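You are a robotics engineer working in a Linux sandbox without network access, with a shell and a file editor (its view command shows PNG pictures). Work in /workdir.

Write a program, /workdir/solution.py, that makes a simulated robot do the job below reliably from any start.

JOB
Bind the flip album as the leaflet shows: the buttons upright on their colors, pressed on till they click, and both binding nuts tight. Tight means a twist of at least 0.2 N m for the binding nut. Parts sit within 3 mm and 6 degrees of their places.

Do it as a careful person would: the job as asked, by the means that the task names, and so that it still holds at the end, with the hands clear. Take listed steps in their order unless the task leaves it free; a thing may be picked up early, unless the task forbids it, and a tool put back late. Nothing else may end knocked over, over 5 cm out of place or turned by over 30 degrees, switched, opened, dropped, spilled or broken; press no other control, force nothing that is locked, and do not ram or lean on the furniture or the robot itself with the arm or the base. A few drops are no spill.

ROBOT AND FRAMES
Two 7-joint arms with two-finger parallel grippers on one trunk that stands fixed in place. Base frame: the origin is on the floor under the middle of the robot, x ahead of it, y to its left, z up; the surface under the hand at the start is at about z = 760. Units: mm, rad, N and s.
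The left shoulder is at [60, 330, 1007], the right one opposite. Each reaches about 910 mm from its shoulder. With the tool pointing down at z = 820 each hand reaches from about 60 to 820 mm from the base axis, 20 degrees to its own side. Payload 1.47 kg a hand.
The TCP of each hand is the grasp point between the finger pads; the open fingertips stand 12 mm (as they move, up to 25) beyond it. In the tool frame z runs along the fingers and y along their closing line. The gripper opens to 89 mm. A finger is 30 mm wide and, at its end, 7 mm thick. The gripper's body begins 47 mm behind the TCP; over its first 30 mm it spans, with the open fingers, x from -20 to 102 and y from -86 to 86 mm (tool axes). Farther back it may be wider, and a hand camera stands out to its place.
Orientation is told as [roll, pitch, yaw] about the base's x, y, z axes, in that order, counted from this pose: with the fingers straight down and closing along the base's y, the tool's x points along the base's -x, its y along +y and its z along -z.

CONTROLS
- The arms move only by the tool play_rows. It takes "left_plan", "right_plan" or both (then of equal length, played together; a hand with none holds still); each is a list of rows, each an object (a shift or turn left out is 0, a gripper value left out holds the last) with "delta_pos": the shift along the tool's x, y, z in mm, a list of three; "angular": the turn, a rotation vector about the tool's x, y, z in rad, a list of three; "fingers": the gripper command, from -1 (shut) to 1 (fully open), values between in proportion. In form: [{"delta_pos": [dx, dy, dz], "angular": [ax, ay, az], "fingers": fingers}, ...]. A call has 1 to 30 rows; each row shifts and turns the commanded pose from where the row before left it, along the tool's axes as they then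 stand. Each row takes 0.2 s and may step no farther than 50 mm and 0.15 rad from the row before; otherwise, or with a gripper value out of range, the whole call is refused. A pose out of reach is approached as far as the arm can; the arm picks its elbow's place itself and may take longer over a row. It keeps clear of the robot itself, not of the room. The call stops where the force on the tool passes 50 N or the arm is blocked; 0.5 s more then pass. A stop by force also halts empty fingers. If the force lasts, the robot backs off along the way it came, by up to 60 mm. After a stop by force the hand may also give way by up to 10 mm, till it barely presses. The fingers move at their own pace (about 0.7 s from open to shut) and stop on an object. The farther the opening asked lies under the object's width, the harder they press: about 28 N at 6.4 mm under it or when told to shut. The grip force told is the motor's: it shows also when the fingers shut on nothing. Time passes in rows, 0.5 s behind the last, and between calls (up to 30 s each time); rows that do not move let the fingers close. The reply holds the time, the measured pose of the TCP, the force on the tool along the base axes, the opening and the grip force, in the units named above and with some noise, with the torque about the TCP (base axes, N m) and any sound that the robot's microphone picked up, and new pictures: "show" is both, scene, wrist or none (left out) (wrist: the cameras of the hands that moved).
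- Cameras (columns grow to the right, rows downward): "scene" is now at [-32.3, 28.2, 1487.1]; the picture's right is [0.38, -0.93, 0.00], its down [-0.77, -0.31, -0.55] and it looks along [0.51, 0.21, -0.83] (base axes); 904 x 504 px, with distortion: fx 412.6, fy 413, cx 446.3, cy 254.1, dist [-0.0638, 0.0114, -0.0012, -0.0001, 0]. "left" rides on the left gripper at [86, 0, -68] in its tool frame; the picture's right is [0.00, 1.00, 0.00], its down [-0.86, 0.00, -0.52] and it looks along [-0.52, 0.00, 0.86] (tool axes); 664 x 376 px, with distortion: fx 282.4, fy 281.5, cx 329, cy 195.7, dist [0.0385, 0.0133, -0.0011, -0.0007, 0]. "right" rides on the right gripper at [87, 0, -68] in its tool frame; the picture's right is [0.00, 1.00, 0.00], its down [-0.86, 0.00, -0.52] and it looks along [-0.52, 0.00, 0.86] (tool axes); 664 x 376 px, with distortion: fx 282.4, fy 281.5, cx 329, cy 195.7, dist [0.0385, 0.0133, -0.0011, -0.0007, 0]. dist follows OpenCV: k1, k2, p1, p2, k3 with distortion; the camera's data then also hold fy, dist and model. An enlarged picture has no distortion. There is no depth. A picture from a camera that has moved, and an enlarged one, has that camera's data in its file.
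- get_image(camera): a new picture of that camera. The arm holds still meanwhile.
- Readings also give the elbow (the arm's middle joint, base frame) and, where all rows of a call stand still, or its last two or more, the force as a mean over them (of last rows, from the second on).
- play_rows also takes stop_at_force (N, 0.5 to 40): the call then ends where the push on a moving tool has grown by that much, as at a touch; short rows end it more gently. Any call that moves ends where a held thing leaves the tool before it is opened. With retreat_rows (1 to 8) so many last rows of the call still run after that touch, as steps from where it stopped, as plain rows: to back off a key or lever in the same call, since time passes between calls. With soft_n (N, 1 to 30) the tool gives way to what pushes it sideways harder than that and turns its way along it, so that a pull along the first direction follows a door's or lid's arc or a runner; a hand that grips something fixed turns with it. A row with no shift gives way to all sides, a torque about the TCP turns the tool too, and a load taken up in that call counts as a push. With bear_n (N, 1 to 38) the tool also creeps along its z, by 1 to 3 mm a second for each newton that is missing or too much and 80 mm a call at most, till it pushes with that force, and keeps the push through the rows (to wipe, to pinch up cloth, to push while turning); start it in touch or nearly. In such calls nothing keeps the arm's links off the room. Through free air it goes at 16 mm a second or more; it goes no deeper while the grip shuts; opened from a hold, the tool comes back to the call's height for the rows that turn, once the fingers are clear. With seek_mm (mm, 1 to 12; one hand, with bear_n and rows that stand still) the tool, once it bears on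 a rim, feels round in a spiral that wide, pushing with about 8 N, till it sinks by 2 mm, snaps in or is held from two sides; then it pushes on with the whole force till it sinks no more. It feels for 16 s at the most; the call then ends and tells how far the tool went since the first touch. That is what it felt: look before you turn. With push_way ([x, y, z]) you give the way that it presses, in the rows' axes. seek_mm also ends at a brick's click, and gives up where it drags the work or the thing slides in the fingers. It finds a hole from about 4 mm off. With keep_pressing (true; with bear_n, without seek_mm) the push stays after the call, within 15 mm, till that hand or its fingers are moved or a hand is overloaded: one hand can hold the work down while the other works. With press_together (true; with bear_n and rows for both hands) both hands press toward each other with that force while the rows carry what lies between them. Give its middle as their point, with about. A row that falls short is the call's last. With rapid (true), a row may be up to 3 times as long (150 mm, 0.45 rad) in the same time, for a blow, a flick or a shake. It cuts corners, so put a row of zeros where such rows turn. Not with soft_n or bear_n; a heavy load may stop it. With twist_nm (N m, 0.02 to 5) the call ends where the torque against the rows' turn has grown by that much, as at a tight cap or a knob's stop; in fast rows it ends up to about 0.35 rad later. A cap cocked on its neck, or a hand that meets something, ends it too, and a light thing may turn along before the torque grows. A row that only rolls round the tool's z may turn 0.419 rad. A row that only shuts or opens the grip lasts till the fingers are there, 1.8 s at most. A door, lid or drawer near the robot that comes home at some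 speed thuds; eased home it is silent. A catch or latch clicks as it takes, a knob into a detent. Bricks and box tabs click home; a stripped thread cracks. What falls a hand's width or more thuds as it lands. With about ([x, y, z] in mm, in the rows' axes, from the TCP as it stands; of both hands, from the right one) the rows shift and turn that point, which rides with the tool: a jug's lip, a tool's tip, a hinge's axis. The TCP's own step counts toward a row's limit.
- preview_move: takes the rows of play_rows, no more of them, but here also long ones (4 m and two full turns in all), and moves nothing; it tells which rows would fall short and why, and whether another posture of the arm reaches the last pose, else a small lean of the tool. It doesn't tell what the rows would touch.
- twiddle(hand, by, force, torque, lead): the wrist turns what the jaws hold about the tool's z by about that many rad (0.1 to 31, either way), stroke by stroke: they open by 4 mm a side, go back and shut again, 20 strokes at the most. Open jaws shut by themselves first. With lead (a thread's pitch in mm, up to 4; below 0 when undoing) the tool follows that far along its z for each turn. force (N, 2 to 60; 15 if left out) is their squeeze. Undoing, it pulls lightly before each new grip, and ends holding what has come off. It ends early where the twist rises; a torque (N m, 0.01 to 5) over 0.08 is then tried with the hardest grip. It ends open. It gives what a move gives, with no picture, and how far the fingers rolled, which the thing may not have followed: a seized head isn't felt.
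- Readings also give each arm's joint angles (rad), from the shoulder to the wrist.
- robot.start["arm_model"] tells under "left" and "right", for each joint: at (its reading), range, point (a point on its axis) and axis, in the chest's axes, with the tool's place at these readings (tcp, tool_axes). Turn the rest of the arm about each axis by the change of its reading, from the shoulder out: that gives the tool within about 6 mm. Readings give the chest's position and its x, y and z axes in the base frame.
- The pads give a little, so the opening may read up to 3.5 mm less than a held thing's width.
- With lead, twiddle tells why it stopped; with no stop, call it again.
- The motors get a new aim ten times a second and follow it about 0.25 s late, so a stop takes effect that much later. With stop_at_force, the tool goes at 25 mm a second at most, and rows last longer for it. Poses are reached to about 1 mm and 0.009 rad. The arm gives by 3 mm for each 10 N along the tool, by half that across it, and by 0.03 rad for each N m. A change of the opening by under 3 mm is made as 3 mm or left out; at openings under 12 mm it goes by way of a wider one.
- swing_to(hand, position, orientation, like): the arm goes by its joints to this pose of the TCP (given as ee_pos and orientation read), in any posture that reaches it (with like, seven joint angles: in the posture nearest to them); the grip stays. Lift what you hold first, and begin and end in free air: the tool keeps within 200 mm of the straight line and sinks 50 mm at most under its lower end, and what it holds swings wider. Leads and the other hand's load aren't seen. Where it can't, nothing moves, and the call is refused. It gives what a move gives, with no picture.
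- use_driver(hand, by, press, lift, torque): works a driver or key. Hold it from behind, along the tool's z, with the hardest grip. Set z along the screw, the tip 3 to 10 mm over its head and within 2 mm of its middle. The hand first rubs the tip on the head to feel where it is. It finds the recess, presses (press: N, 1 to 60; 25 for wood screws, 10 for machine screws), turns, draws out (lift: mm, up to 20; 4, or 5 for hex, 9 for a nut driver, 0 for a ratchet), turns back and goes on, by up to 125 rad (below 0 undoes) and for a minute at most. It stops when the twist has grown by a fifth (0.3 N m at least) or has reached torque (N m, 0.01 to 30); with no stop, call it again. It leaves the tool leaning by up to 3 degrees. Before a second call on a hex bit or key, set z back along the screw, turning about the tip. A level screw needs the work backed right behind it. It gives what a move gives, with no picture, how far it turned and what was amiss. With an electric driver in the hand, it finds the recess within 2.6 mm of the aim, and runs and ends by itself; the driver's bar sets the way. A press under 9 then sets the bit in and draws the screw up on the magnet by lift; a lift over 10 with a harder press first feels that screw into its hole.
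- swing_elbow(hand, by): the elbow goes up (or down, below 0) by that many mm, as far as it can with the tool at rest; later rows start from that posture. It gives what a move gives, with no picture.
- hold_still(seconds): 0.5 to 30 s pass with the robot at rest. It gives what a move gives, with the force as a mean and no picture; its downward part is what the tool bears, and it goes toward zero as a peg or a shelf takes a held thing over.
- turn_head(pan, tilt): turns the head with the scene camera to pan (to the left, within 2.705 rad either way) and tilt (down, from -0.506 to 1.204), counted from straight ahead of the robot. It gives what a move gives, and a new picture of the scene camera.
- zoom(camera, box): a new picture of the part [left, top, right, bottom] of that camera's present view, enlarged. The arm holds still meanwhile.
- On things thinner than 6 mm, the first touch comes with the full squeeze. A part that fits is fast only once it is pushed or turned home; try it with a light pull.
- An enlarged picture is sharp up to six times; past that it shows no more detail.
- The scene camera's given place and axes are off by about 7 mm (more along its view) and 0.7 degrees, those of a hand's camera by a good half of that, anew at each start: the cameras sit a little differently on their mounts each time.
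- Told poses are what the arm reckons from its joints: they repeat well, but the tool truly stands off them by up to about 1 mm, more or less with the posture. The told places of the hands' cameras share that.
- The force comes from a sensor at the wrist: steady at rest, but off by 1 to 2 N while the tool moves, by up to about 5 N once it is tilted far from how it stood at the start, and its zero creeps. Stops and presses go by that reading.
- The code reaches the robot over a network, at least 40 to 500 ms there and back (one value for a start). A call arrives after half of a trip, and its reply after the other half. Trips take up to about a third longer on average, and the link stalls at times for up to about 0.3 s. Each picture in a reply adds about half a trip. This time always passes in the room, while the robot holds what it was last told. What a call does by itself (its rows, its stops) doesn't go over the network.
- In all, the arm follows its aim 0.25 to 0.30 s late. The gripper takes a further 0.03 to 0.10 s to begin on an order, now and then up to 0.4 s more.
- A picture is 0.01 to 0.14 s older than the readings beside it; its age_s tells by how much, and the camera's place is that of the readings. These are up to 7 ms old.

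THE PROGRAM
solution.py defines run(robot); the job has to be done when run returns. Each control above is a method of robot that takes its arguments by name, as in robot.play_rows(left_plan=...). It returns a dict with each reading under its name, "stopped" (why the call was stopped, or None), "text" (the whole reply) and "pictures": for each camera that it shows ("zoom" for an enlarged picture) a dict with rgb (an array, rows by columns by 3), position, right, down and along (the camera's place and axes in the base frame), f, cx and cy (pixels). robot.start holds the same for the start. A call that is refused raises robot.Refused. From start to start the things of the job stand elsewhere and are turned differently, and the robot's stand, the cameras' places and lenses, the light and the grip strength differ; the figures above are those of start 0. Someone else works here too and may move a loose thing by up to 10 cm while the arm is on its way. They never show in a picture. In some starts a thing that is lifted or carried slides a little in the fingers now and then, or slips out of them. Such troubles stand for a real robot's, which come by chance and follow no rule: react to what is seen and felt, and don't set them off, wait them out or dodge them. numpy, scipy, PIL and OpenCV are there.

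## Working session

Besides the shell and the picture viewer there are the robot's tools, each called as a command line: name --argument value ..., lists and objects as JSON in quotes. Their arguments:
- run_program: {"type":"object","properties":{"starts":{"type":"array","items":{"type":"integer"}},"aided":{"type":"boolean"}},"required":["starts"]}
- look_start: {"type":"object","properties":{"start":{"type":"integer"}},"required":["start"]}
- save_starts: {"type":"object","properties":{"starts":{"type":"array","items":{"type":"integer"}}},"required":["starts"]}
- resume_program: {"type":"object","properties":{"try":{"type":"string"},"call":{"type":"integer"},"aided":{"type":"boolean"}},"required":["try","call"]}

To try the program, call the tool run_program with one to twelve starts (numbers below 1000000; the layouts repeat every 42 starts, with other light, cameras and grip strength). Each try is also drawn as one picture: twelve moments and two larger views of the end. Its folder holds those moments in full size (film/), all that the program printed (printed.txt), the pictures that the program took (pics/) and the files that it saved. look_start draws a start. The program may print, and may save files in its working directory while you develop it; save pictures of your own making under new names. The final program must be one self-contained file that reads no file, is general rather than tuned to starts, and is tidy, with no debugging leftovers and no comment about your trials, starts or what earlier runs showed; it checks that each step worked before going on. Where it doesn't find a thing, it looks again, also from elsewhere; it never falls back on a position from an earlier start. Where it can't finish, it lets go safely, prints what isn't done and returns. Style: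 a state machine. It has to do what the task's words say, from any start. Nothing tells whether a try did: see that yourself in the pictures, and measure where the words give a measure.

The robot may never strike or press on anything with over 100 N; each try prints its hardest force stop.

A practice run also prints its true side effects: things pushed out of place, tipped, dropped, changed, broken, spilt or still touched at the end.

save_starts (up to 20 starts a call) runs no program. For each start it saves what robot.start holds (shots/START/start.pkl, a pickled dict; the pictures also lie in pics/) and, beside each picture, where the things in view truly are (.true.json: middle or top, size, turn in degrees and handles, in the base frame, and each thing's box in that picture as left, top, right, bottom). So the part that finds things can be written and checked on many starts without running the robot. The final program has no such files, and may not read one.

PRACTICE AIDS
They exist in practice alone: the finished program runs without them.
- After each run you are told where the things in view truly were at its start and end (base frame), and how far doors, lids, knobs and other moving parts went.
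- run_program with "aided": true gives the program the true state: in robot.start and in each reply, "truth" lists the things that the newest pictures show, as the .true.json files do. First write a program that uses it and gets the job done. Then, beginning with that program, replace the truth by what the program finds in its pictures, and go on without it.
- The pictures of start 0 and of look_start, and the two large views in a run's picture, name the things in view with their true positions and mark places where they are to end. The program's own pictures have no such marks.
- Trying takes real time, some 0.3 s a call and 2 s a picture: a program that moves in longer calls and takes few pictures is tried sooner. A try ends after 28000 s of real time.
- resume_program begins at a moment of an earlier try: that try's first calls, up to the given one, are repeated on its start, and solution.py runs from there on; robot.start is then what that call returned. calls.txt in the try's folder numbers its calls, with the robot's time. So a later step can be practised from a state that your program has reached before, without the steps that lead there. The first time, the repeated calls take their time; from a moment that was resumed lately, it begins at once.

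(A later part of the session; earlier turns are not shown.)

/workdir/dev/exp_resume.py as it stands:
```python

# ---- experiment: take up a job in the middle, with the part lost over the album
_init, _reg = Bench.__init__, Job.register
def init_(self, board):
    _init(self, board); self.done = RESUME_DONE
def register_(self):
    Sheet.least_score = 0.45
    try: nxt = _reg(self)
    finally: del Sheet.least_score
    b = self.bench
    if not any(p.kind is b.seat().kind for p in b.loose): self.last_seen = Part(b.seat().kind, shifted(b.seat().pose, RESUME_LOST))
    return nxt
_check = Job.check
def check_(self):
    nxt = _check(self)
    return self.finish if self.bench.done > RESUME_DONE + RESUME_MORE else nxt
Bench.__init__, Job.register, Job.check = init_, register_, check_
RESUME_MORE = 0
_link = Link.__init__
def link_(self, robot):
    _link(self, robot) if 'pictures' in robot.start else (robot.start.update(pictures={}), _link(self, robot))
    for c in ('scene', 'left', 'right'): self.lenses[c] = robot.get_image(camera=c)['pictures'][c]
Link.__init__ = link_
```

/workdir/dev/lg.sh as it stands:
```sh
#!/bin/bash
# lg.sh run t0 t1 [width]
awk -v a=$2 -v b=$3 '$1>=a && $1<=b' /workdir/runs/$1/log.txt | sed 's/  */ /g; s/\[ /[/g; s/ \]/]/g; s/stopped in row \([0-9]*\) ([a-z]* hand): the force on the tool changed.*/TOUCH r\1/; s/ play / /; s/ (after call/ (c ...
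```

```bash
cd /workdir; sed -n 1,290p src/70*
```

```text
# ---------------------------------------------------------------- the job

TILES = (-315, -105, 105, 315)  # the places along the board of which the head takes enlarged pictures
CHART_HEIGHT = 11.0             # of the loose parts' tops over the board


class Job:
    """The state machine. Each state returns the next one, or raises a Setback, which leads to recover."""

    def __init__(self, robot):
        self.link = Link(robot)
        self.hands = [Hand(self.link, 'left'), Hand(self.link, 'right')]  # the hand at work comes first
        self.bench = self.part = self.plan = None
        self.begin_step()

    @property
    def hand(self):
        return self.hands[0]

    def run(self):
        state = self.survey
        while state:
            try:
                state = state()
            except Setback as setback:
                print(f'Setback: {setback}.')
                self.setbacks += 1
                state = self.recover if self.setbacks <= MAX_SETBACKS else self.give_up

    # ------------------------------------------------------------ states

    def survey(self):
        """Finds the board and the parts with the head camera."""
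        for hand in self.hands:
            hand.go(hand.rest_pose(), 40.0)
            hand.straighten()
        views, board = self.head_views()
        self.bench = Bench(levelled(board, BOARD_Z))
        for sighting in sightings(self.head_charts(views, board), self.bench.wanted(), self.bench.bound()):
            _, part, view = sighting
            if len(part.kind.riser):
                self.bench.risers.append(Part(part.kind, view.slid(levelled(part.pose), RISER_Z + part.kind.depth)))
                self.bench.loose.append(self.bench.risers[-1])
            else:
                self.bench.loose.append(settled(sighting, self.bench.ground(), 11))
        return self.register

    def register(self):
        """Measures the album with a hand camera, and moves all that the head has found to match."""
        bench = self.bench
        sheet = bench.top_sheet()
        view = self.inspect(sheet, 40, np.pi / 2 + self.setbacks, 130)
        score, seen, _ = measure(view, sheet, 32 + 3 * self.setbacks, sheet.kind.yaws(0.07))
        if score < sheet.kind.least_score:
            raise Setback('the album does not show clearly')
        bench.move(view.slid(levelled(seen.pose), sheet.pose[2, 3]) @ np.linalg.inv(sheet.pose))
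        bench.registered = True
        return self.choose

    def choose(self):
        """Plans how to get a part for the step at hand into the album."""
        bench = self.bench
        if bench.done == len(STEPS):
            return self.finish
        if self.relays > MAX_RELAYS:
            return self.give_up
        if self.hand.wound and not any(part.seen_by for part in bench.loose):
            self.park()
        seat = bench.seat()
        parts = [part for part in bench.loose if part.kind is seat.kind]
        if not parts:
            return self.search
        parts = [part for part in parts if part not in bench.risers] or parts
        parts.sort(key=lambda part: (not part.seen_by, apart(part.pose, seat.pose)))
        self.plan = next(filter(None, self.plans(parts)), None)
        self.part = self.plan.part if self.plan else parts[0]
        if self.plan and self.plan.grasp.hand in self.part.seen_by:
            return self.drag if self.plan.way == 'drag' else self.pick
        if self.plan or not self.part.seen_by:
            return self.look
        if bench.wall == WALL_X:
            bench.wall, self.part.seen_by = WALL_X + WALL_GAPS, []
        elif bench.clutter or any(hand.unreached for hand in self.hands):
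            self.forget_obstacles()
        else:
            self.forget(self.part)
            raise Setback(f'there is no way to pick up the {seat.kind.name}')
        return self.choose

    def look(self):
        """Measures the chosen part from near by, with the hand that is to pick it up."""
        part, first = self.part, heading(self.hand.pose)
        if self.plan:
            self.employ(self.plan.grasp.hand)
            first = heading(part.pose @ self.plan.grasp.tool)
        meant = self.hand
        if not self.examine(part, first):
            self.forget(part)
            raise Setback(f'the {part.kind.name} is not where it was seen')
        part.seen_by.append(meant)
        return self.choose

    def drag(self):
        """Drags a part into the open with a light touch of the fingertips."""
        part, grasp, goal, _ = self.plan
        self.employ(grasp.hand)
        hand, tool, shift = self.hand, part.pose @ grasp.tool, (goal - part.pose)[:3, 3] * (1, 1, 0)
        self.bench.dragged.append((part.pose, shift / np.linalg.norm(shift)))
        hand.travel(raised(tool, 20), self.bench.relief(), grasp.width)
        free = hand.push
        if hand.approach(tool, UP, (8, -4)) < 4:
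            hand.ease(free + 1)
            hand.go(shifted(hand.aim, shift), 3.0, bear_n=TOUCH + 1)
        part.pose, part.seen_by = goal, []
        self.relays, self.shunned = self.relays + 1, []
        self.withdraw()
        return self.choose

    def pick(self):
        part, grasp = self.plan.part, self.plan.grasp
        self.employ(grasp.hand)
        hand, seen = self.hand, shifted(part.pose, part.offset)
        tool, up = seen @ grasp.tool, seen[:3, 2] if tilt_of(seen) < MOST_TOOL_TILT else UP
        for other in self.bench.loose:
            other.seen_by = []
        hand.travel(shifted(tool, 30 * up), self.bench.relief(), grasp.width + grasp.gap)
        free = hand.push
        grounded = self.bench.relief(without=[part]).room(moved(part.pose @ grasp.tool, hand.body(grasp.width))) < 1
        if hand.approach(tool, up, (22, 12, -3 if grounded else 0)) > 2.5 + grounded:
            self.bench.clutter.append(hand.fingertips())
            self.shunned.append(tool[:3, 1])
            raise Setback(f'the fingers met something over the {part.kind.name}')
        hand.ease(free)
        before = hand.pose
        hand.grip(grasp.width - SQUEEZE)
        if not hand.holds(grasp.width) or (hand.pose[:3, 3] - before[:3, 3]) @ up > 2:
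            hand.grip(grasp.width + grasp.gap)
            self.shunned.append(tool[:3, 1])
            raise Setback(f'the fingers did not get hold of the {part.kind.name}')
        held = np.linalg.inv(hand.pose) @ seen
        centring = (np.linalg.inv(grasp.tool) - held)[1, 3]
        hand.load = Load(part.kind, shifted(held, (0, centring, 0)), grasp.width)
        self.bench.loose.remove(part)
        hand.go(shifted(hand.aim, 12 * up), 6.0)
        return self.carry

    def carry(self):
        """Brings the part over its free spot, or over the album to where the marks show past it."""
        hand, bench, relief = self.hand, self.bench, self.bench.relief()
        tool = self.plan.goal @ self.plan.grasp.tool
        if self.plan.way == 'relay':
            hand.travel(raised(tool, 20), relief)
            return self.set_down
        tool = raised(tool, ALBUM_Z + POST_HEIGHT + CLEARANCE + hand.load.kind.depth - self.plan.goal[2, 3])
        marks = np.vstack([moved(mark, ring(FIELD_RADIUS, 8) if hand.load.kind in BUTTONS else [(0, 0, 0), (0, 0, -THREAD_LENGTH)])
                           for mark in bench.marks()])
        around = (shifted(tool, aside) for radius in span(0, 100, 5) for aside in ring(radius, 12))
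        around = (T for T in around if hand.reaches(T) and not relief.overreach(moved(T, hand.body())))
        hand.travel(next(hand.sighting_poses(around, marks, 7 + min(self.setbacks, 5)), tool), relief)
        return self.align

    def unload(self):
        """Plans to set down the part that the hand holds."""
        planner = Planner(self.bench, self.hands, [], self.hand.carried)
        plan = planner.relay([self.plan.grasp]) or planner.relay([self.plan.grasp], onward=False)
        if plan is None:
            raise Setback('there is no free spot')
        self.plan = plan
        return self.carry

    def set_down(self):
        hand, goal, free = self.hand, self.plan.goal, self.hand.push
        hand.approach(goal @ self.plan.grasp.tool, UP, (6, -3))
        hand.ease(free)
        kind = hand.release().kind
        height = self.bench.relief().room(moved(goal, kind.body))
        self.bench.loose.append(Part(kind, at_rest(kind, raised(goal, -height))))
        self.bench.set_down.append(goal)
        self.relays, self.shunned = self.relays + 1, []
        self.withdraw()
        return self.choose

    def align(self):
        """Measures how the part sits in the fingers, and where the album stands."""
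        hand, kind = self.hand, self.hand.load.kind
        seen = measure_load(hand)
        if seen is not None:
            hand.load = hand.load._replace(pose=np.linalg.inv(hand.pose) @ seen)
        elif self.setbacks < 5:
            raise Setback(f'the {kind.name} does not show clearly in the fingers')
        self.plan = self.plan._replace(grasp=self.plan.grasp._replace(tool=np.linalg.inv(hand.load.pose)))
        room = self.bench.relief().room(moved(self.seated_tool(), gripper_body(hand.load.width, hand.load.width)))
        if tool_tilt(self.plan.grasp.tool) > kind.seat_tilt + 0.15 or room < -kind.seat_drop - 4:
            return self.unload
        self.bench.album = find_album(hand, self.bench, 15 if self.setbacks > self.misses else 6)
        return self.insert

    def insert(self):
        """Lowers the part onto the posts or its peg till it rests."""
        hand, kind, tool = self.hand, self.hand.load.kind, self.seated_tool()
        if self.misses > 1:
            tool = shifted(tool, ring(1.0, 5)[2 * self.misses % 5])
        entry, rest = kind.heights(STEPS[self.bench.done].seat)
        hand.go(raised(tool, hand.pose[2, 3] - tool[2, 3]), 12.0)
        self.placing, free = True, hand.force
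        highest, lowest = max(entry - 3, rest + 1.5 + 0.2 * self.misses), max(entry - 5, rest - 4)
        height = hand.approach(tool, UP, (entry + 6, entry + 2.5, lowest))
        for _ in range(2):
            if highest < height < entry + 2:
                aside = hand.coax(free)
                tool, self.bench.album = shifted(tool, aside), shifted(self.bench.album, aside)
                height = hand.approach(tool, UP, (lowest,))
        if height > highest or (kind is NUT and height < rest - 3):
            self.misses += 1
            raise Setback(f'the {kind.name} did not go on')
        return self.press if kind in BUTTONS else self.start_nut if kind is NUT else self.slide

    def slide(self):
        """Leads the part down the posts, joggling it where it catches."""
        hand = self.hand
        home = raised(hand.aim, self.bench.seat().pose[2, 3] - hand.carried.pose[2, 3])
        height, width = hand.pose[2, 3] - home[2, 3], hand.load.width
        lowest = max(0, -self.bench.relief().room(moved(home, gripper_body(width, width))))
        for aside, force in zip([np.zeros(3)] * 2 + ring(0.7, 3), (TOUCH + 1, 6, 6, 6, PUSH)):
            if height > lowest + 3.5:
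                height = hand.approach(shifted(home, aside), UP, [h for h in (3, -2) if h < height - 1], force)
        hand.ease()
        return self.let_go

    def press(self):
        """Presses the button on till it clicks, unless it has slid in the fingers since it was measured."""
        seen = measure_load(self.hand)
        if seen is not None and self.setbacks < 3:
            slip = np.linalg.inv(self.hand.carried.pose) @ seen
            if np.hypot(*slip[:2, 3]) > 1.5 or abs(yaw_of(slip)) > 0.05 or tilt_of(slip) > 0.08:
                raise Setback('the button has slid in the fingers')
        self.press_down()
        return self.let_go

    def push(self):
        """Pushes a part that isn't quite home down with the fingertips."""
        hand, bench, seat = self.hand, self.bench, self.bench.seat()
        spot = moved(seat.pose, seat.kind.holes).mean(0) if len(seat.kind.holes) else seat.pose[:3, 3]
        tool = self.across_album(spot + UP * fingertip(TIP_OPENING))
        hand.travel(raised(tool, ALBUM_Z + POST_HEIGHT + CLEARANCE - spot[2]), bench.relief(plus=[seat]), TIP_OPENING)
        if seat.kind in BUTTONS:
            if hand.approach(tool, UP, (10, -1)) > -0.5:
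                self.press_down()
        else:
            hand.approach(tool, UP, (4, -2), PUSH)
        self.withdraw()
        return self.check

    def swivel(self):
        """Turns a button upright on its peg, in strokes that are short enough for the gap between its neighbours."""
        hand, seat, width = self.hand, self.bench.seat(), 2 * Button.radius
        strokes = int(abs(self.skew) / 0.4) + 1
        tool = self.across_album(seat.pose[:3, 3] + UP * (fingertip(width) - 7))
        first, last = (tool_at(tool[:3, 3], heading(tool) + share * self.skew / strokes) for share in (0.5, -0.5))
        hand.travel(raised(first, 20), self.bench.relief(plus=[seat]), width + 2 * RELEASE)
        if hand.approach(first, UP, (10, 0)) > 2.5:
            raise Setback('the fingers do not get round the button')
        for _ in range(strokes):
            hand.go(first)
            hand.grip(width - SQUEEZE)
            hand.go(last)
            hand.grip(width + RELEASE)
        self.withdraw()
        return self.check

    def start_nut(self):
        """Turns the nut about its post as far as the wrist goes, so that the thread takes it."""
        hand = self.hand
        hand.play(screwing(hand.aim, hand.carried.pose[:3, 3], hand.present_roll() + MAX_ROLL - 0.5, 0.14))
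        hand.release()
        return self.tighten

    def tighten(self):
        """Runs the nut down with the fingertips, then turns it with the hardest grip till the twist is enough."""
        hand, seat, width = self.hand, self.bench.seat().pose, 2 * NUT.radius
        tool = tool_at(seat[:3, 3] + UP * (fingertip(width) - 5), hand.bearing(hand.pose) - np.pi)
        hand.travel(raised(tool, 25), self.bench.relief(plus=[Part(NUT, raised(seat, 7))]), width + 12)
        if hand.approach(tool, UP, (0,)) > 3:
            raise Setback('the fingers do not get round the nut')
        for _ in range(3):
            hand.twiddle(NUT_RUN)
            hand.grip(width + 12)
            hand.go(tool)
            self.fast = hand.wrench(seat[:3, 3], width) >= LEAST_TWIST
            hand.grip(width + 12)
```

```bash
cd /workdir; sed -n 291,570p src/70*
```

```text
            if self.fast:
                break
            hand.go(tool)
        self.withdraw()
        return self.check

    def let_go(self):
        self.hand.release()
        self.withdraw()
        return self.check

    def check(self):
        """Looks whether the part sits in its place, and helps it there if it is on its way."""
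        bench, kind = self.bench, self.bench.seat().kind
        _, rest = kind.heights(STEPS[bench.done].seat)
        score, miss = self.seating(rest)
        started = score >= kind.least_score - 0.15 and np.hypot(*miss[:2, 3]) < 4
        if started and kind.seated(miss) and (self.fast or not rest):
            self.skew = yaw_of(miss)
            if kind in BUTTONS and score >= kind.least_score and abs(self.skew) > MOST_SKEW:
                self.relays += 1
                return self.swivel if self.relays <= MAX_RELAYS else self.give_up
            bench.done, bench.wall = bench.done + 1, WALL_X
            self.forget_obstacles()
            self.begin_step()
            return self.choose
        if self.helps < 2 and (started or not (rest or self.helps)):
            self.helps += 1
            return self.tighten if kind is NUT else self.push
        if not (started and kind is NUT):
            self.placing, self.fast, self.helps, self.last_seen = False, False, 0, bench.seat()
        raise Setback(f'the {kind.name} is not in its place')

    def search(self):
        """Looks for a part that is missing for the step at hand, till a find stands a close look."""
        bench, kind, false = self.bench, self.bench.seat().kind, []
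        lost, self.last_seen = self.last_seen, None
        for sighting in self.finds(lost, false):
            part = settled(sighting, bench.ground(), 4)
            if self.examine(part, heading(self.hand.pose)):
                bench.loose.append(part)
                return self.choose
            false.append(part)
        if not any(part.kind is kind for part in bench.loose):
            self.last_seen = lost
        bench.wall = WALL_X + WALL_GAPS
        self.setbacks += 2
        raise Setback(f'the {kind.name} is nowhere to be seen')

    def recover(self):
        """Lifts the hand clear and takes the job up again, now and then with the other hand."""
        if self.bench is None:
            return self.survey
        hand = self.hand
        if hand.lost:
            self.last_seen, hand.lost = hand.lost, None
        self.withdraw()
        if hand.wound:
            self.park()
        if hand.load:
            self.placing = False
            return self.carry if self.setbacks % 4 and hand.reaches(self.plan.goal @ self.plan.grasp.tool) else self.unload
        if self.placing:
            return self.check
        if self.setbacks % 5 == 4:
            self.employ(self.hands[1])
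        return self.register if not self.bench.registered else self.search if self.last_seen else self.choose

    def give_up(self):
        """Sets down what the hand holds, if need be right where it is, and tells what is left undone."""
        hand = self.hand
        with suppress(Setback):
            for state in (self.withdraw, self.unload, self.carry, self.set_down) if hand.load else ():
                state()
        with suppress(Setback):
            if hand.load:
                hand.approach(raised(hand.aim, TABLE_Z - hand.pose[2, 3]), UP, (0,))
                hand.release()
            if self.bench:
                self.withdraw()
                self.park()
        print('Not done:', ', '.join(step.kind.name for step in STEPS[self.bench.done if self.bench else 0:]))

    def finish(self):
        with suppress(Setback):
            self.park()
        print('The album is bound.')

    # ------------------------------------------------------------ what the states share

    def begin_step(self):
        self.setbacks = self.misses = self.helps = self.relays = 0
        self.shunned = []       # closing lines along which a grasp has failed
        self.placing = False    # whether the part may be in the album by now
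        self.fast = False       # whether the button has been pressed on, or the nut turned tight
        self.skew = 0.0         # how far the part has shown to be turned in its place
        self.last_seen = None   # a part that has gone missing, as it was last seen

    def plans(self, parts):
        """Plans for these parts, the simplest first; the last resorts are to move a neighbour out of the
        way, and to drag the part, which comes first once several grasps have failed."""
        planners = [Planner(self.bench, self.hands, self.shunned, part) for part in parts]
        part = parts[0]
        if len(self.shunned) > 2:
            yield planners[0].drag()
        for makeshift in (False, True):
            yield from (planner.direct(planner.part.pose, makeshift) for planner in planners)
            yield from (planner.relay(planner.grasps(planner.part.pose, makeshift)) for planner in planners)
        if part.seen_by:
            if not any(planners[0].grasps(part.pose, False)):
                yield from self.clearings(part, lambda planner: any(planner.grasps(part.pose, False)))
            yield planners[0].drag()
            yield from self.clearings(part, Planner.drag)

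    def clearings(self, part, gets_on):
        """Plans that move a neighbour of a part away, if a planner gets on without it, or without all the nearest."""
        near = sorted(set(self.bench.loose) - {part}, key=lambda other: apart(part.pose, other.pose))[:3]
        for group in (*([other] for other in near), near):
            for other in group if gets_on(Planner(self.bench, self.hands, [], part, group)) else ():
                planner = Planner(self.bench, self.hands, self.shunned, other)
                yield planner.relay(planner.grasps(other.pose, False), onward=False, far_from=[part])

    def seated_tool(self):
        """The tool's pose once the part that it holds is in its place."""
        seat, part = self.bench.seat().pose, self.hand.carried
        turn = min(part.kind.seat_turns, key=lambda turn: abs(wrapped(yaw_of(part.pose) - yaw_of(seat) - turn)))
        return seat @ level(0, 0, 0, turn) @ self.plan.grasp.tool

    def across_album(self, place):
        """The tool's pose at this place, with the fingers closing across the row of buttons."""
        tools = [tool_at(place, yaw_of(self.bench.album) + turn) for turn in ACROSS]
        return min(tools, key=lambda tool: abs(self.hand.roll(tool)) + 9 * (not self.hand.reaches(tool)))

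    def press_down(self):
        """Presses straight down till something clicks or the push is as hard as a button can need."""
        hand, lowest = self.hand, self.bench.seat().pose[2, 3] + fingertip(self.hand.opening) - 12
        self.link.heard = ''
        for _ in range(4):
            hard = hand.go(raised(hand.aim, -8), 0.8, stop_at_force=PRESS - hand.push) or hand.push > PRESS - 5
            self.fast = 'snap' in self.link.heard or (hard and self.helps > 0)
            if hard or self.fast or hand.pose[2, 3] < lowest:
                break
        hand.ease()

    def examine(self, part, first_heading):
        """Measures a loose part from near by. Returns whether it is there."""
        bench = self.bench
        headings, (x, y, z) = [first_heading, first_heading + np.pi / 2], part.pose[:3, 2]
        if not part.kind.round and abs(z) < 0.95:
            headings.insert(0, np.arctan2(-y * z, -x * z))  # the camera faces a part that leans
        with suppress(OutOfSight):
            for turn in headings:
                view = self.inspect(part, 22, turn)
                sighting = measure_loose(view, part)
                if sighting.score >= part.kind.least_score and not bench.mistaken(part, sighting):
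                    bench.update(part, sighting)
                    bench.clutter.append(find_clutter(view, bench, part))
                    part.seen_by.append(self.hand)
                    return True
        return False

    def seating(self, highest):
        """How clearly the step's part shows in its place or up to so far over it, and its pose counted from that
        place. Unless it clearly sits well, it is looked at from three sides."""
        fits = []
        for turn in (0, np.pi / 2, -np.pi / 2):
            view = self.inspect(self.bench.seat(), 12, heading(self.hand.pose) + turn)
            seat = self.bench.seat()
            higher = [raised(seat.pose, height) for height in span(0, highest, 3.5)[1:]]
            score, seen, _ = measure(view, seat, 4, seat.kind.yaws(np.pi if seat.kind.round else 0.05), higher)
            fits.append((score, np.linalg.inv(seat.pose) @ seen.pose))
            if score >= seat.kind.least_score and seat.kind.seated(fits[-1][1]):
                return fits[-1]
        return max(fits, key=lambda fit: fit[0])

    def forget(self, part):
        """Has a part searched for anew."""
        self.last_seen = part
        self.bench.loose.remove(part)

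    def forget_obstacles(self):
        self.bench.clutter, self.bench.dragged, self.bench.set_down = [], [], []
        for hand in self.hands:
            hand.unreached = []

    def withdraw(self):
        """Lifts the hand straight up till it and its load are over everything near."""
        hand = self.hand
        room = self.bench.relief().room(moved(hand.pose, hand.body()), 8)
        if room < 2 * CLEARANCE:
            hand.go(raised(hand.aim, min(2 * CLEARANCE - room, 70)), 8.0)

    def park(self):
        hand = self.hand
        if hand.wound or apart(hand.pose, hand.rest_pose()) > 20:
            with suppress(Setback):
                hand.travel(hand.rest_pose(), self.bench.relief())
            hand.straighten()

    def employ(self, hand):
        """Puts a hand to work while the other one rests."""
        if hand is not self.hand:
            self.park()
            self.hands.reverse()
            self.bench.album = levelled(self.bench.album, ALBUM_Z)  # each arm reckons heights a little differently
        if not hand.calibrated:
            place = moved(self.bench.board, (-30, np.clip(hand.shoulder[1] - self.bench.board[1, 3], -250, 0), 130))
            hand.travel(tool_at(place, np.pi / 2 + 0.2 * self.setbacks), self.bench.relief())  # the board is the backdrop
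            hand.calibrate()

    def inspect(self, part, margin, first_heading, distance=110):
        """A view of a part from near by, with the hand at work if that gets there."""
        relief, target = self.bench.relief(without=[part]), np.array([*part.middle[:2], part.body[:, 2].max()])
        for hand in list(self.hands):
            tool = next(viewpoints(hand, relief, target, first_heading, distance), None)
            if tool is not None:
                self.employ(hand)
                hand.travel(tool, self.bench.relief(plus=[part]), LOOKING_OPENING)
                return hand.view_past(part.body[::7], margin)
        raise OutOfSight(f'no hand gets a view of the {part.kind.name}')

    def head_views(self):
        """Enlarged pictures along the board, and the board's pose as the head camera has it."""
        for turn in (None, (0.0, 0.95), (0.4, 0.95), (-0.4, 0.95)):
            reply = self.link.call('turn_head', pan=turn[0], tilt=turn[1]) if turn else self.link.call('get_image', camera='scene')
            wide = View(reply['pictures']['scene'])
            board = find_board(wide)
            if board is not None:
                views = [View(self.link.zoom('scene', wide.camera, moved(board, lattice([-150, 160], [y - 150, y + 150], [0]))))
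                         for y in TILES]
                return views, fit_board(views, board)
        raise Setback('the board is not in sight')

    def head_charts(self, views, board):
        relief = self.bench.relief(without=self.bench.loose)
        for view in views:
            view.camera = self.bench.board @ np.linalg.inv(board) @ view.camera
        return [Chart(view, relief, (0, y, CHART_HEIGHT), (relief.wall + 6, 175)) for view, y in zip(views, TILES)]

    def hand_charts(self, x, y, first_heading):
        """Charts of the ground round this place of the board, and of the album's top."""
        bench = self.bench
        margin, top = 70 if bench.seat().kind.round else 110, bench.top_sheet().pose[2, 3] - BOARD_Z
        view = self.inspect(Part(WASHER, bench.board @ level(x, y, 70)), margin, first_heading + np.pi * self.setbacks, 120)
        relief = bench.relief(without=bench.loose)
        return [Chart(view, relief, (x, y, CHART_HEIGHT), (170, 170)), Chart(view, relief, (0, 0, top + 6), (50, 80))]

    def finds(self, lost, false):
        """Sightings of what may be the missing part, other than the false ones: round the place where it was
        last seen, from the head, and all along the board."""
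        bench, near = self.bench, []

        def known():
            return bench.bound() + bench.loose + false

        def shown(charts):
            return sightings(charts, Counter({bench.seat().kind: 2}), known(), 0.15 * (self.setbacks > 5))

        for turn in ACROSS if lost else ():
            x, y, _ = moved(np.linalg.inv(bench.board), lost.middle)
            charts = self.hand_charts(np.clip(x, -60, 60), np.clip(y, -400, 400), turn)
            yield from shown(charts)
            if not lost.kind.round:
                yield from find_fallen(charts[0], lost, known(), 0)
                near.append(charts[0])
        for chart in near if bench.seat().kind in SHEETS else ():
            yield from find_fallen(chart, lost, known(), np.pi)
        self.park()
        yield from shown(self.head_charts(*self.head_views()))
        for y in span(-360, 360, 120):
            yield from shown(self.hand_charts(0, y, np.pi / 2))


def run(robot):
    Job(robot).run()
```

```bash
cd /workdir; ls runs/067_start212 | head -40; ls runs/067_start212/pics | head -80; dev/lg.sh 067_start212 100 900 220 | grep -v " c[0-9]* " | head -80; cat dev/sv.py; cat dev/res.sh; cat dev/wrap.py
```

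```text
calls.txt
film
film.png
log.txt
pics
printed.txt
solution.py
views.pkl
000_left.json
000_left.png
000_right.json
000_right.png
000_scene.json
000_scene.png
006_scene.json
006_scene.png
007_zoom.json
007_zoom.png
008_zoom.json
008_zoom.png
009_zoom.json
009_zoom.png
010_zoom.json
010_zoom.png
014_zoom.json
014_zoom.png
016_zoom.json
016_zoom.png
019_zoom.json
019_zoom.png
021_zoom.json
021_zoom.png
024_zoom.json
024_zoom.png
035_zoom.json
035_zoom.png
036_zoom.json
036_zoom.png
037_zoom.json
037_zoom.png
038_zoom.json
038_zoom.png
039_zoom.json
039_zoom.png
053_zoom.json
053_zoom.png
055_zoom.json
055_zoom.png
065_zoom.json
065_zoom.png
067_zoom.json
067_zoom.png
068_zoom.json
068_zoom.png
069_zoom.json
069_zoom.png
070_zoom.json
070_zoom.png
074_zoom.json
074_zoom.png
078_zoom.json
078_zoom.png
082_zoom.json
082_zoom.png
086_zoom.json
086_zoom.png
088_zoom.json
088_zoom.png
091_zoom.json
091_zoom.png
093_zoom.json
093_zoom.png
095_zoom.json
095_zoom.png
099_scene.json
099_scene.png
100_zoom.json
100_zoom.png
101_zoom.json
101_zoom.png
102_zoom.json
102_zoom.png
103_zoom.json
103_zoom.png
107_zoom.json
107_zoom.png
109_zoom.json
109_zoom.png
 102.8 measure#10 green page 0.85 shift [-1.17 0.11 -0.27] tilt 1 [422.92 244.98 776.53] yaw -0.0 lean [-0.2 0.7] | err [-0.05 -0.01 -0.37] true yaw -90.0 tilt 0
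 102.8 CHOOSE step 1 (c 44)
 102.8 plan green page left BIND gap 12 w 58.0 G [0. 0. 15.89] yaw 90.0 lean [0. 0.] tool [422.93 244.9 792.69] yaw 90.0 lean [0. 0.] goal [474.59 80.47 788.41] yaw -0.1 lean [0. 0.] cpu 0.0
 102.8 PICK step 1 (c 44)
 116.7 CARRY step 1 (c 50)
 119.5 ALIGN step 1 (c 51)
 119.5 measure#11 green page 0.94 shift [0.05 -0.23 -0.12] turn [-0.19 -0.05 -0.1] [426.42 108.13 845.36] yaw 0.4 lean [-0.2 -0.1] | err [-0.59 0.14 -0.54] true yaw -90.0 tilt 0
 119.5 mark#12 0.94 shift [-0.53 -0.34 0.]
 119.5 mark#13 0.85 shift [-0.66 -0.8 0.]
 119.5 album shift [-0.2 -0.31 -0.54] [474.4 80.16 780.07] yaw 0.0 lean [0. 0.]
 119.5 INSERT step 1 (c 56)
 126.3 !! SETBACK the green page slipped out of the fingers
 126.3 RECOVER step 1 (c 57)
 126.3 SEARCH step 1 (c 57)
 132.3 sightings#14 0 of 2 missing ['green page']
 132.3 fallen#16 green page 0.67 shift [-3.2 -0.37 -43.36] [470.63 79.93 802.21] yaw -2.7 lean [6.9 -34.6] | err [-3.56 -4.31 -9.08] true yaw -90.0 tilt 54
 160.3 measure#17 green page 0.54 shift [3.92 4.35 3.03] tilt 8 [474.95 84.43 805.4] yaw -0.9 lean [-3.3 -7.3] | err [1.68 0.55 -5.52] true yaw -90.0 tilt 54
 170.5 measure#18 green page 0.56 shift [0.15 -0.7 -0.09] tilt 36 [470.77 79.24 802.11] yaw -3.1 lean [6.2 -35.4] | err [-3.45 -4.97 -9.19] true yaw -90.0 tilt 54
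 180.9 measure#19 green page 0.48 shift [3.91 0.03 3.65] tilt 8 [474.94 80.1 806.02] yaw -0.7 lean [-2.7 -7.3] | err [1.67 -3.8 -4.9] true yaw -90.0 tilt 54
 185.9 sightings#20 0 of 2 missing ['green page']
 185.9 fallen#22 green page 0.60 shift [-0.79 3.42 -40.92] [474.06 83.77 804.65] yaw 0.9 lean [3.1 34.7] | err [2.26 -0.34 -6.62] true yaw -90.0 tilt 54
 208.5 measure#23 green page 0.45 shift [6.57 -3.86 -9.15] tilt 44 [480.74 79.92 795.41] yaw -0.5 lean [2.1 43.8] | err [9.19 -4.15 -16.07] true yaw -90.0 tilt 54
 213.5 measure#24 green page 0.58 shift [0.63 -4.04 -4.33] tilt 33 [474.67 79.78 800.34] yaw -0.8 lean [0.2 33.1] | err [2.82 -4.23 -10.9] true yaw -90.0 tilt 54
 218.6 measure#25 green page 0.46 shift [6.9 -2.31 -9.33] tilt 43 [481.06 81.51 795.24] yaw -0.5 lean [-0.3 43.1] | err [9.5 -2.48 -16.23] true yaw -90.0 tilt 54
 256.2 sightings#28 0 of 2 missing ['green page']
 272.9 sightings#32 0 of 2 missing ['green page']
 276.9 sightings#34 0 of 2 missing ['green page']
 280.9 sightings#36 0 of 2 missing ['green page']
 284.8 sightings#38 0 of 2 missing ['green page']
 289.6 sightings#40 0 of 2 missing ['green page']
 293.8 sightings#42 0 of 2 missing ['green page']
 297.8 sightings#44 0 of 2 missing ['green page']
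 297.8 !! SETBACK the green page is nowhere to be seen
 297.8 RECOVER step 1 (c 98)
 314.6 SEARCH step 1 (c 107)
 321.2 sightings#46 0 of 2 missing ['green page']
 347.1 sightings#49 0 of 2 missing ['green page']
 388.6 sightings#54 0 of 2 missing ['green page']
 400.5 sightings#58 0 of 2 missing ['green page']
 404.3 sightings#60 0 of 2 missing ['green page']
 408.4 sightings#62 0 of 2 missing ['green page']
 412.9 sightings#64 0 of 2 missing ['green page']
 418.1 sightings#66 0 of 2 missing ['green page']
 423.1 sightings#68 0 of 2 missing ['green page']
 429.8 sightings#70 0 of 2 missing ['green page']
 429.8 !! SETBACK the green page is nowhere to be seen
 429.8 RECOVER step 1 (c 132)
 429.8 SEARCH step 1 (c 132)
 438.2 sightings#72 0 of 2 missing ['green page']
 438.2 fallen#74 green page 0.61 shift [0.03 3.34 -42.47] [474.9 83.76 803.09] yaw -0.9 lean [-1.5 35.9] | err [3.13 -0.19 -8.21] true yaw -90.0 tilt 54
 462.2 measure#75 green page 0.48 shift [6.83 -2.89 -7.46] tilt 45 [481.84 80.85 795.54] yaw -0.4 lean [0.2 45.4] | err [10.34 -3.15 -15.99] true yaw -90.0 tilt 54
 467.2 measure#76 green page 0.53 shift [0.73 0.82 -2.14] tilt 34 [475.61 84.56 800.96] yaw -0.7 lean [-0.4 34.5] | err [3.8 0.58 -10.31] true yaw -90.0 tilt 54
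 472.3 measure#77 green page 0.51 shift [2.02 -3.42 2.83] tilt 5 [476.32 80.34 806.09] yaw -0.7 lean [-0.9 -4.7] | err [3.15 -3.63 -4.81] true yaw -90.0 tilt 54
 482.7 sightings#78 0 of 2 missing ['green page']
 521.7 sightings#83 1 of 2 missing ['green page']
 521.7 green page 0.60 [-5.79 9.97 23.86] yaw 0.1 lean [-0.5 -0.8] tilt 1
 540.4 measure#87 green page 0.48 shift [6.44 -5.86 -0.38] tilt 8 [476.06 83.63 789.48] yaw -0.5 lean [-0.9 7.9] | err [3.35 -0.34 -21.44] true yaw -90.0 tilt 54
 550.3 measure#88 green page 0.58 shift [5.33 -10.13 -3.81] tilt 8 [474.71 79.36 786.05] yaw -0.2 lean [-0.6 -7.8] | err [1.42 -4.62 -24.87] true yaw -90.0 tilt 54
 556.8 sightings#89 0 of 2 missing ['green page']
 560.7 sightings#91 0 of 2 missing ['green page']
 564.7 sightings#93 0 of 2 missing ['green page']
 568.5 sightings#95 0 of 2 missing ['green page']
 572.1 !! SETBACK the right arm fell short
 572.1 RECOVER step 1 (c 165)
 581.6 CHOOSE step 1 (c 167)
 581.6 plan green page left BIND gap 12 w 58.0 G [0.07 -0.55 16.07] yaw 89.8 lean [0.1 0.2] tool [422.99 244.34 792.87] yaw 89.8 lean [0.1 0.2] goal [474.59 80.47 788.41] yaw -0.1 lean [0. 0.] cpu 0.0
 581.6 SEARCH step 1 (c 167)
 581.6 sightings#97 0 of 2 missing ['green page']
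 593.3 sightings#101 0 of 2 missing ['green page']
 597.2 sightings#103 1 of 2 missing ['green page']
 597.2 green page 0.55 [-7.49 30.25 23.33] yaw -0.9 lean [-10.8 5.6] tilt 12
 602.5 measure#105 green page 0.43 shift [2.07 -15.05 2.55] tilt 7 [469.96 94.52 791.89] yaw 0.3 lean [1.5 7.2] | err [-2.78 10.46 -19.03] true yaw -90.0 tilt 54
 607.5 measure#106 green page 0.42 shift [10.65 -13.47 -1.48] tilt 1 [478.43 96.13 787.87] yaw -0.0 lean [-0.7 -0.] | err [5.43 12.16 -23.03] true yaw -90.0 tilt 54
 612.5 sightings#107 1 of 2 missing ['green page']
 612.5 green page 0.54 [-5.8 39.9 15.14] yaw 0.3 lean [2.9 2.1] tilt 4
 617.2 measure#109 green page 0.45 shift [4.8 -8.2 -6.08] tilt 2 [474.33 111.25 775.06] yaw -0.0 lean [-0.3 -2.2] | err [1.24 27.26 -35.84] true yaw -90.0 tilt 54
 621.9 measure#110 green page 0.43 shift [4.8 -11.63 -5.87] tilt 10 [474.51 107.81 775.26] yaw -0.3 lean [0.3 10.1] | err [1.88 23.8 -35.67] true yaw -90.0 tilt 54
 626.8 sightings#111 0 of 2 missing ['green page']
 631.7 sightings#113 0 of 2 missing ['green page']
 636.7 sightings#115 0 of 2 missing ['green page']
"""sv.py run ids... : draw kept views"""
from lib import *
KINDS={k.name:k for k in [BACK_COVER,*SHEETS,*BUTTONS,SPACER,WASHER,NUT]}
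def views(run): return pickle.load(open(f'/workdir/runs/{run}/views.pkl','rb'))
def mk(d):
    v=View.__new__(View); v.rgb=cv2.imdecode(d['jpg'],1); v.hidden=cv2.imdecode(d['hidden'],0); v.camera=d['camera']; v.f=d['f']; v.centre=d['centre']
    v.size=np.array(v.rgb.shape[1::-1]); v.tone=toned(v.rgb,1.0); return v
def bench_of(d):
    b=Bench(levelled(d['album'],BOARD_Z)); b.album=d['album']; b.done=d['done']; return b
def picture(d,T=None):
    v=mk(d); T=d['T'][1] if T is None else T
    if d['tag']=='mark': im=draw(v,T,lambda _,e:globals()[d['kind']](e))
    elif d['kind']=='chart': im=(255*(v.rgb/255.)**0.7).astype(np.uint8)
    else: im=draw(v,T,lambda _,e:(KINDS[d['kind']].shape if tilt_of(T)>0.7 and KINDS[d['kind']].topples else KINDS[d['kind']].outline)(e))
    im[(v.hidden>0)&(cv2.erode(v.hidden,np.ones((3,3)))==0)]=(255,0,255)
    return im
if __name__=='__main__':
    ims=[]
    for a in sys.argv[1:]:
        if '_' in a: V=views(a)
        else: ims.append(picture(V[int(a)]))
    grid(ims,2)
#!/bin/bash
cd /workdir; ./build.sh; cat dev/exp_resume.py >> solution.py; echo "RESUME_DONE, RESUME_LOST = $1, ($2, $3, 30)" >> solution.py


# ================================================================ development wrapper
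import pickle, time, traceback, builtins
print = builtins.print
np.set_printoptions(precision=2, suppress=True, linewidth=220)
_log = open('log.txt', 'w')
_job = None
_views = []
def log(*a):
    builtins.print(f"{_job.link.now['t']:7.1f}", *a, file=_log, flush=True)
def desc(T): return f'{T[:3,3]} yaw {np.degrees(yaw_of(T)):.1f} lean {np.round(np.degrees(lean_of(T)[:2]),1)}'
def truth_of(part):
    n = part.kind.name
    tt = [t for t in (_job.link.now.get('truth') or []) if t['name'].split()[0] == n.split()[0] or n in t['name']]
    if not tt: return ''
    c = part.middle + (part.pose[:3, 2] * 3 if 'page' in n else part.pose[:3, 2] * 2.2 if 'cover' in n else 0)
    t = min(tt, key=lambda t: np.linalg.norm(c - t['centre']))
    return f"| err {c - t['centre']} true yaw {t['yaw']} tilt {t['tilt']}"
def keep(tag, view, kind, T):
    _views.append(dict(tag=tag, t=_job.link.now['t'], jpg=cv2.imencode('.png', view.rgb)[1], camera=view.camera, f=view.f, centre=view.centre,
                       hidden=cv2.imencode('.png', view.hidden)[1], kind=kind, T=T, done=_job.bench.done, album=_job.bench.album, truth=_job.link.now.get('truth'), tool=_job.hand.pose, opening=_job.hand.opening))
_measure, _find_album, _sightings, _find_mark = measure, find_album, sightings, find_mark
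_quiet = [False]
def measure(view, part, *a, **k):
    s = _measure(view, part, *a, **k)
    if not _quiet[0]:
        d = np.linalg.inv(part.pose) @ s.part.pose
        log(f'   measure#{len(_views)}', part.kind.name, f'{s.score:.2f}', 'shift', s.part.pose[:3, 3] - part.pose[:3, 3], f'turn {np.degrees(turn_of(d))}', desc(s.part.pose), truth_of(s.part))
        keep('measure', view, part.kind.name, (part.pose, s.part.pose))
    return s
_measure_loose = measure_loose
def measure_loose(view, part):
    q, _quiet[0] = _quiet[0], True
    try: s = _measure_loose(view, part)
    finally: _quiet[0] = q
    if not q:
        log(f'   measure#{len(_views)}', part.kind.name, f'{s.score:.2f}', 'shift', s.part.middle - part.middle, f'tilt {np.degrees(tilt_of(s.part.pose)):.0f}', desc(s.part.pose), truth_of(s.part))
        keep('measure', view, part.kind.name, (part.pose, s.part.pose))
    return s
def find_mark(hand, outline, T, *within):
    global locate
    l0 = locate
    def l1(view, *a, **k):
        o = l0(view, *a, **k)
        log(f'   mark#{len(_views)} {o[1]:.2f} shift', o[0][:3, 3] - T[:3, 3]); keep('mark', view, outline.__name__, (T, o[0])); return o
    locate = l1
    try: return _find_mark(hand, outline, T, *within)
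    finally: locate = l0
def find_album(hand, bench, within):
    T = _find_album(hand, bench, within)
    log('   album shift', T[:3, 3] - bench.album[:3, 3], desc(T))
    return T
_refine = refine
def refine(views, outline, T, spread, reaches):
    o = _refine(views, outline, T, spread, reaches)
    if tuple(reaches) == (0.8, 0.5, 0.3):
        k = _job.hand.load.kind
        log(f'   holes#{len(_views)} {o[1]:.2f} shift', o[0][:3, 3] - T[:3, 3], 'turn', np.degrees(turn_of(np.linalg.inv(T) @ o[0])), truth_of(Part(k, o[0])))
        for v in views: keep('holes', v, k.name, (T, o[0]))
    return o
def sightings(charts, wanted, known, *a):
    _quiet[0] = True
    try: out = _sightings(charts, wanted, known, *a)
    finally: _quiet[0] = False
    log(f'   sightings#{len(_views)}', len(out), 'of', sum(wanted.values()), 'missing', [k.name for k in wanted - Counter(s.part.kind for s in out)])
    for s in out:
        if len(out) < 6 or s.part.kind.round: log('      ', s.part.kind.name, f'{s.score:.2f}', desc(np.linalg.inv(_job.bench.board) @ s.part.pose), f'tilt {np.degrees(tilt_of(s.part.pose)):.0f}')
    for c in charts: keep('chart', c.view, 'chart', (c.relief.board, c.frame))
    return out
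_find_fallen = find_fallen
def find_fallen(chart, part, known, roll):
    view = chart.view
    out = _find_fallen(chart, part, known, roll)
    for s in out: log(f'   fallen#{len(_views)}', part.kind.name, f'{s.score:.2f}', 'shift', s.part.middle - part.middle, desc(s.part.pose), truth_of(s.part))
    keep('fallen', view, part.kind.name, (part.pose, out[0].part.pose if out else part.pose))
    return out
def run(robot):
    global _job, print
    job = _job = Job(robot)
    call = job.link.call
    ncalls = [0]
    def logged(control, **k):
        r = call(control, **k); ncalls[0] += 1
        h = next((n for n in ('left', 'right') if n + '_plan' in k or k.get('hand') == n), None)
        if h:
            log(f'      c{ncalls[0]}', control[:4], h[0], len(k.get(h + '_plan', [])), k.get('stop_at_force', k.get('twist_nm', '')), np.array(r[h + '_ee_pos']), np.array(r[h + '_orientation']), 'F', np.array(r[h + '_ft_force']), 'w', r[h + '_gripper_width'], r[h + '_grasp_force'],
                r.get('heard') or '', f"q {np.round(r[h + '_joint angles'], 1)}" if len(k.get(h + '_plan', [])) > 10 or control == 'swing_elbow' else '', f"Tz {r[h + '_torque'][2]}" if job.bench and job.bench.done > 15 else '', r.get('fingers rolled', ''), (r['stopped'] or '')[:110])
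        return r
    job.link.call = logged
    def traced(name):
        f = getattr(job, name)
        def g():
            log(name.upper(), f'step {job.bench.done if job.bench else -1} (after call {ncalls[0]})')
            t0 = time.process_time()
            try: nxt = f()
            except Setback as e:
                log('!! SETBACK', e)
                if 'no way' in str(e):
                    b = job.bench; P = lambda ps: [(p.kind.name, p.pose) for p in ps]
                    pickle.dump(dict(board=b.board, album=b.album, done=b.done, wall=b.wall, loose=P(b.loose), risers=P(b.risers), part=P([job.last_seen]), now={k: v for k, v in job.link.now.items() if k != 'pictures'}), open(f"noway{int(job.link.now['t'])}.pkl", 'wb'))
                raise
            if name == 'choose' and job.plan and job.bench.done < 18:
                p = job.plan; g_ = p.grasp
                log('   plan', p.part.kind.name, g_.hand.name, p.way.upper(), 'gap', g_.gap, 'w', g_.width, 'G', desc(g_.tool @ DOWN), 'tool', desc(p.part.pose @ g_.tool @ DOWN), 'goal', desc(p.goal), f'cpu {time.process_time()-t0:.1f}')
            if name == 'calibrate': pass
            return nxt
        return g
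    for name in 'survey register choose look drag pick carry unload slide set_down align insert press push swivel start_nut tighten let_go check search recover give_up finish'.split():
        if hasattr(job, name): setattr(job, name, traced(name))
    print_ = print
    print = lambda *a: None if str(a[0]).startswith('Setback') else print_(*a)
    try: job.run()
    except Exception:
        log(traceback.format_exc()); print(traceback.format_exc()[-600:])
    log('END', job.bench and job.bench.done)
    pickle.dump(_views, open('views.pkl', 'wb'))
```

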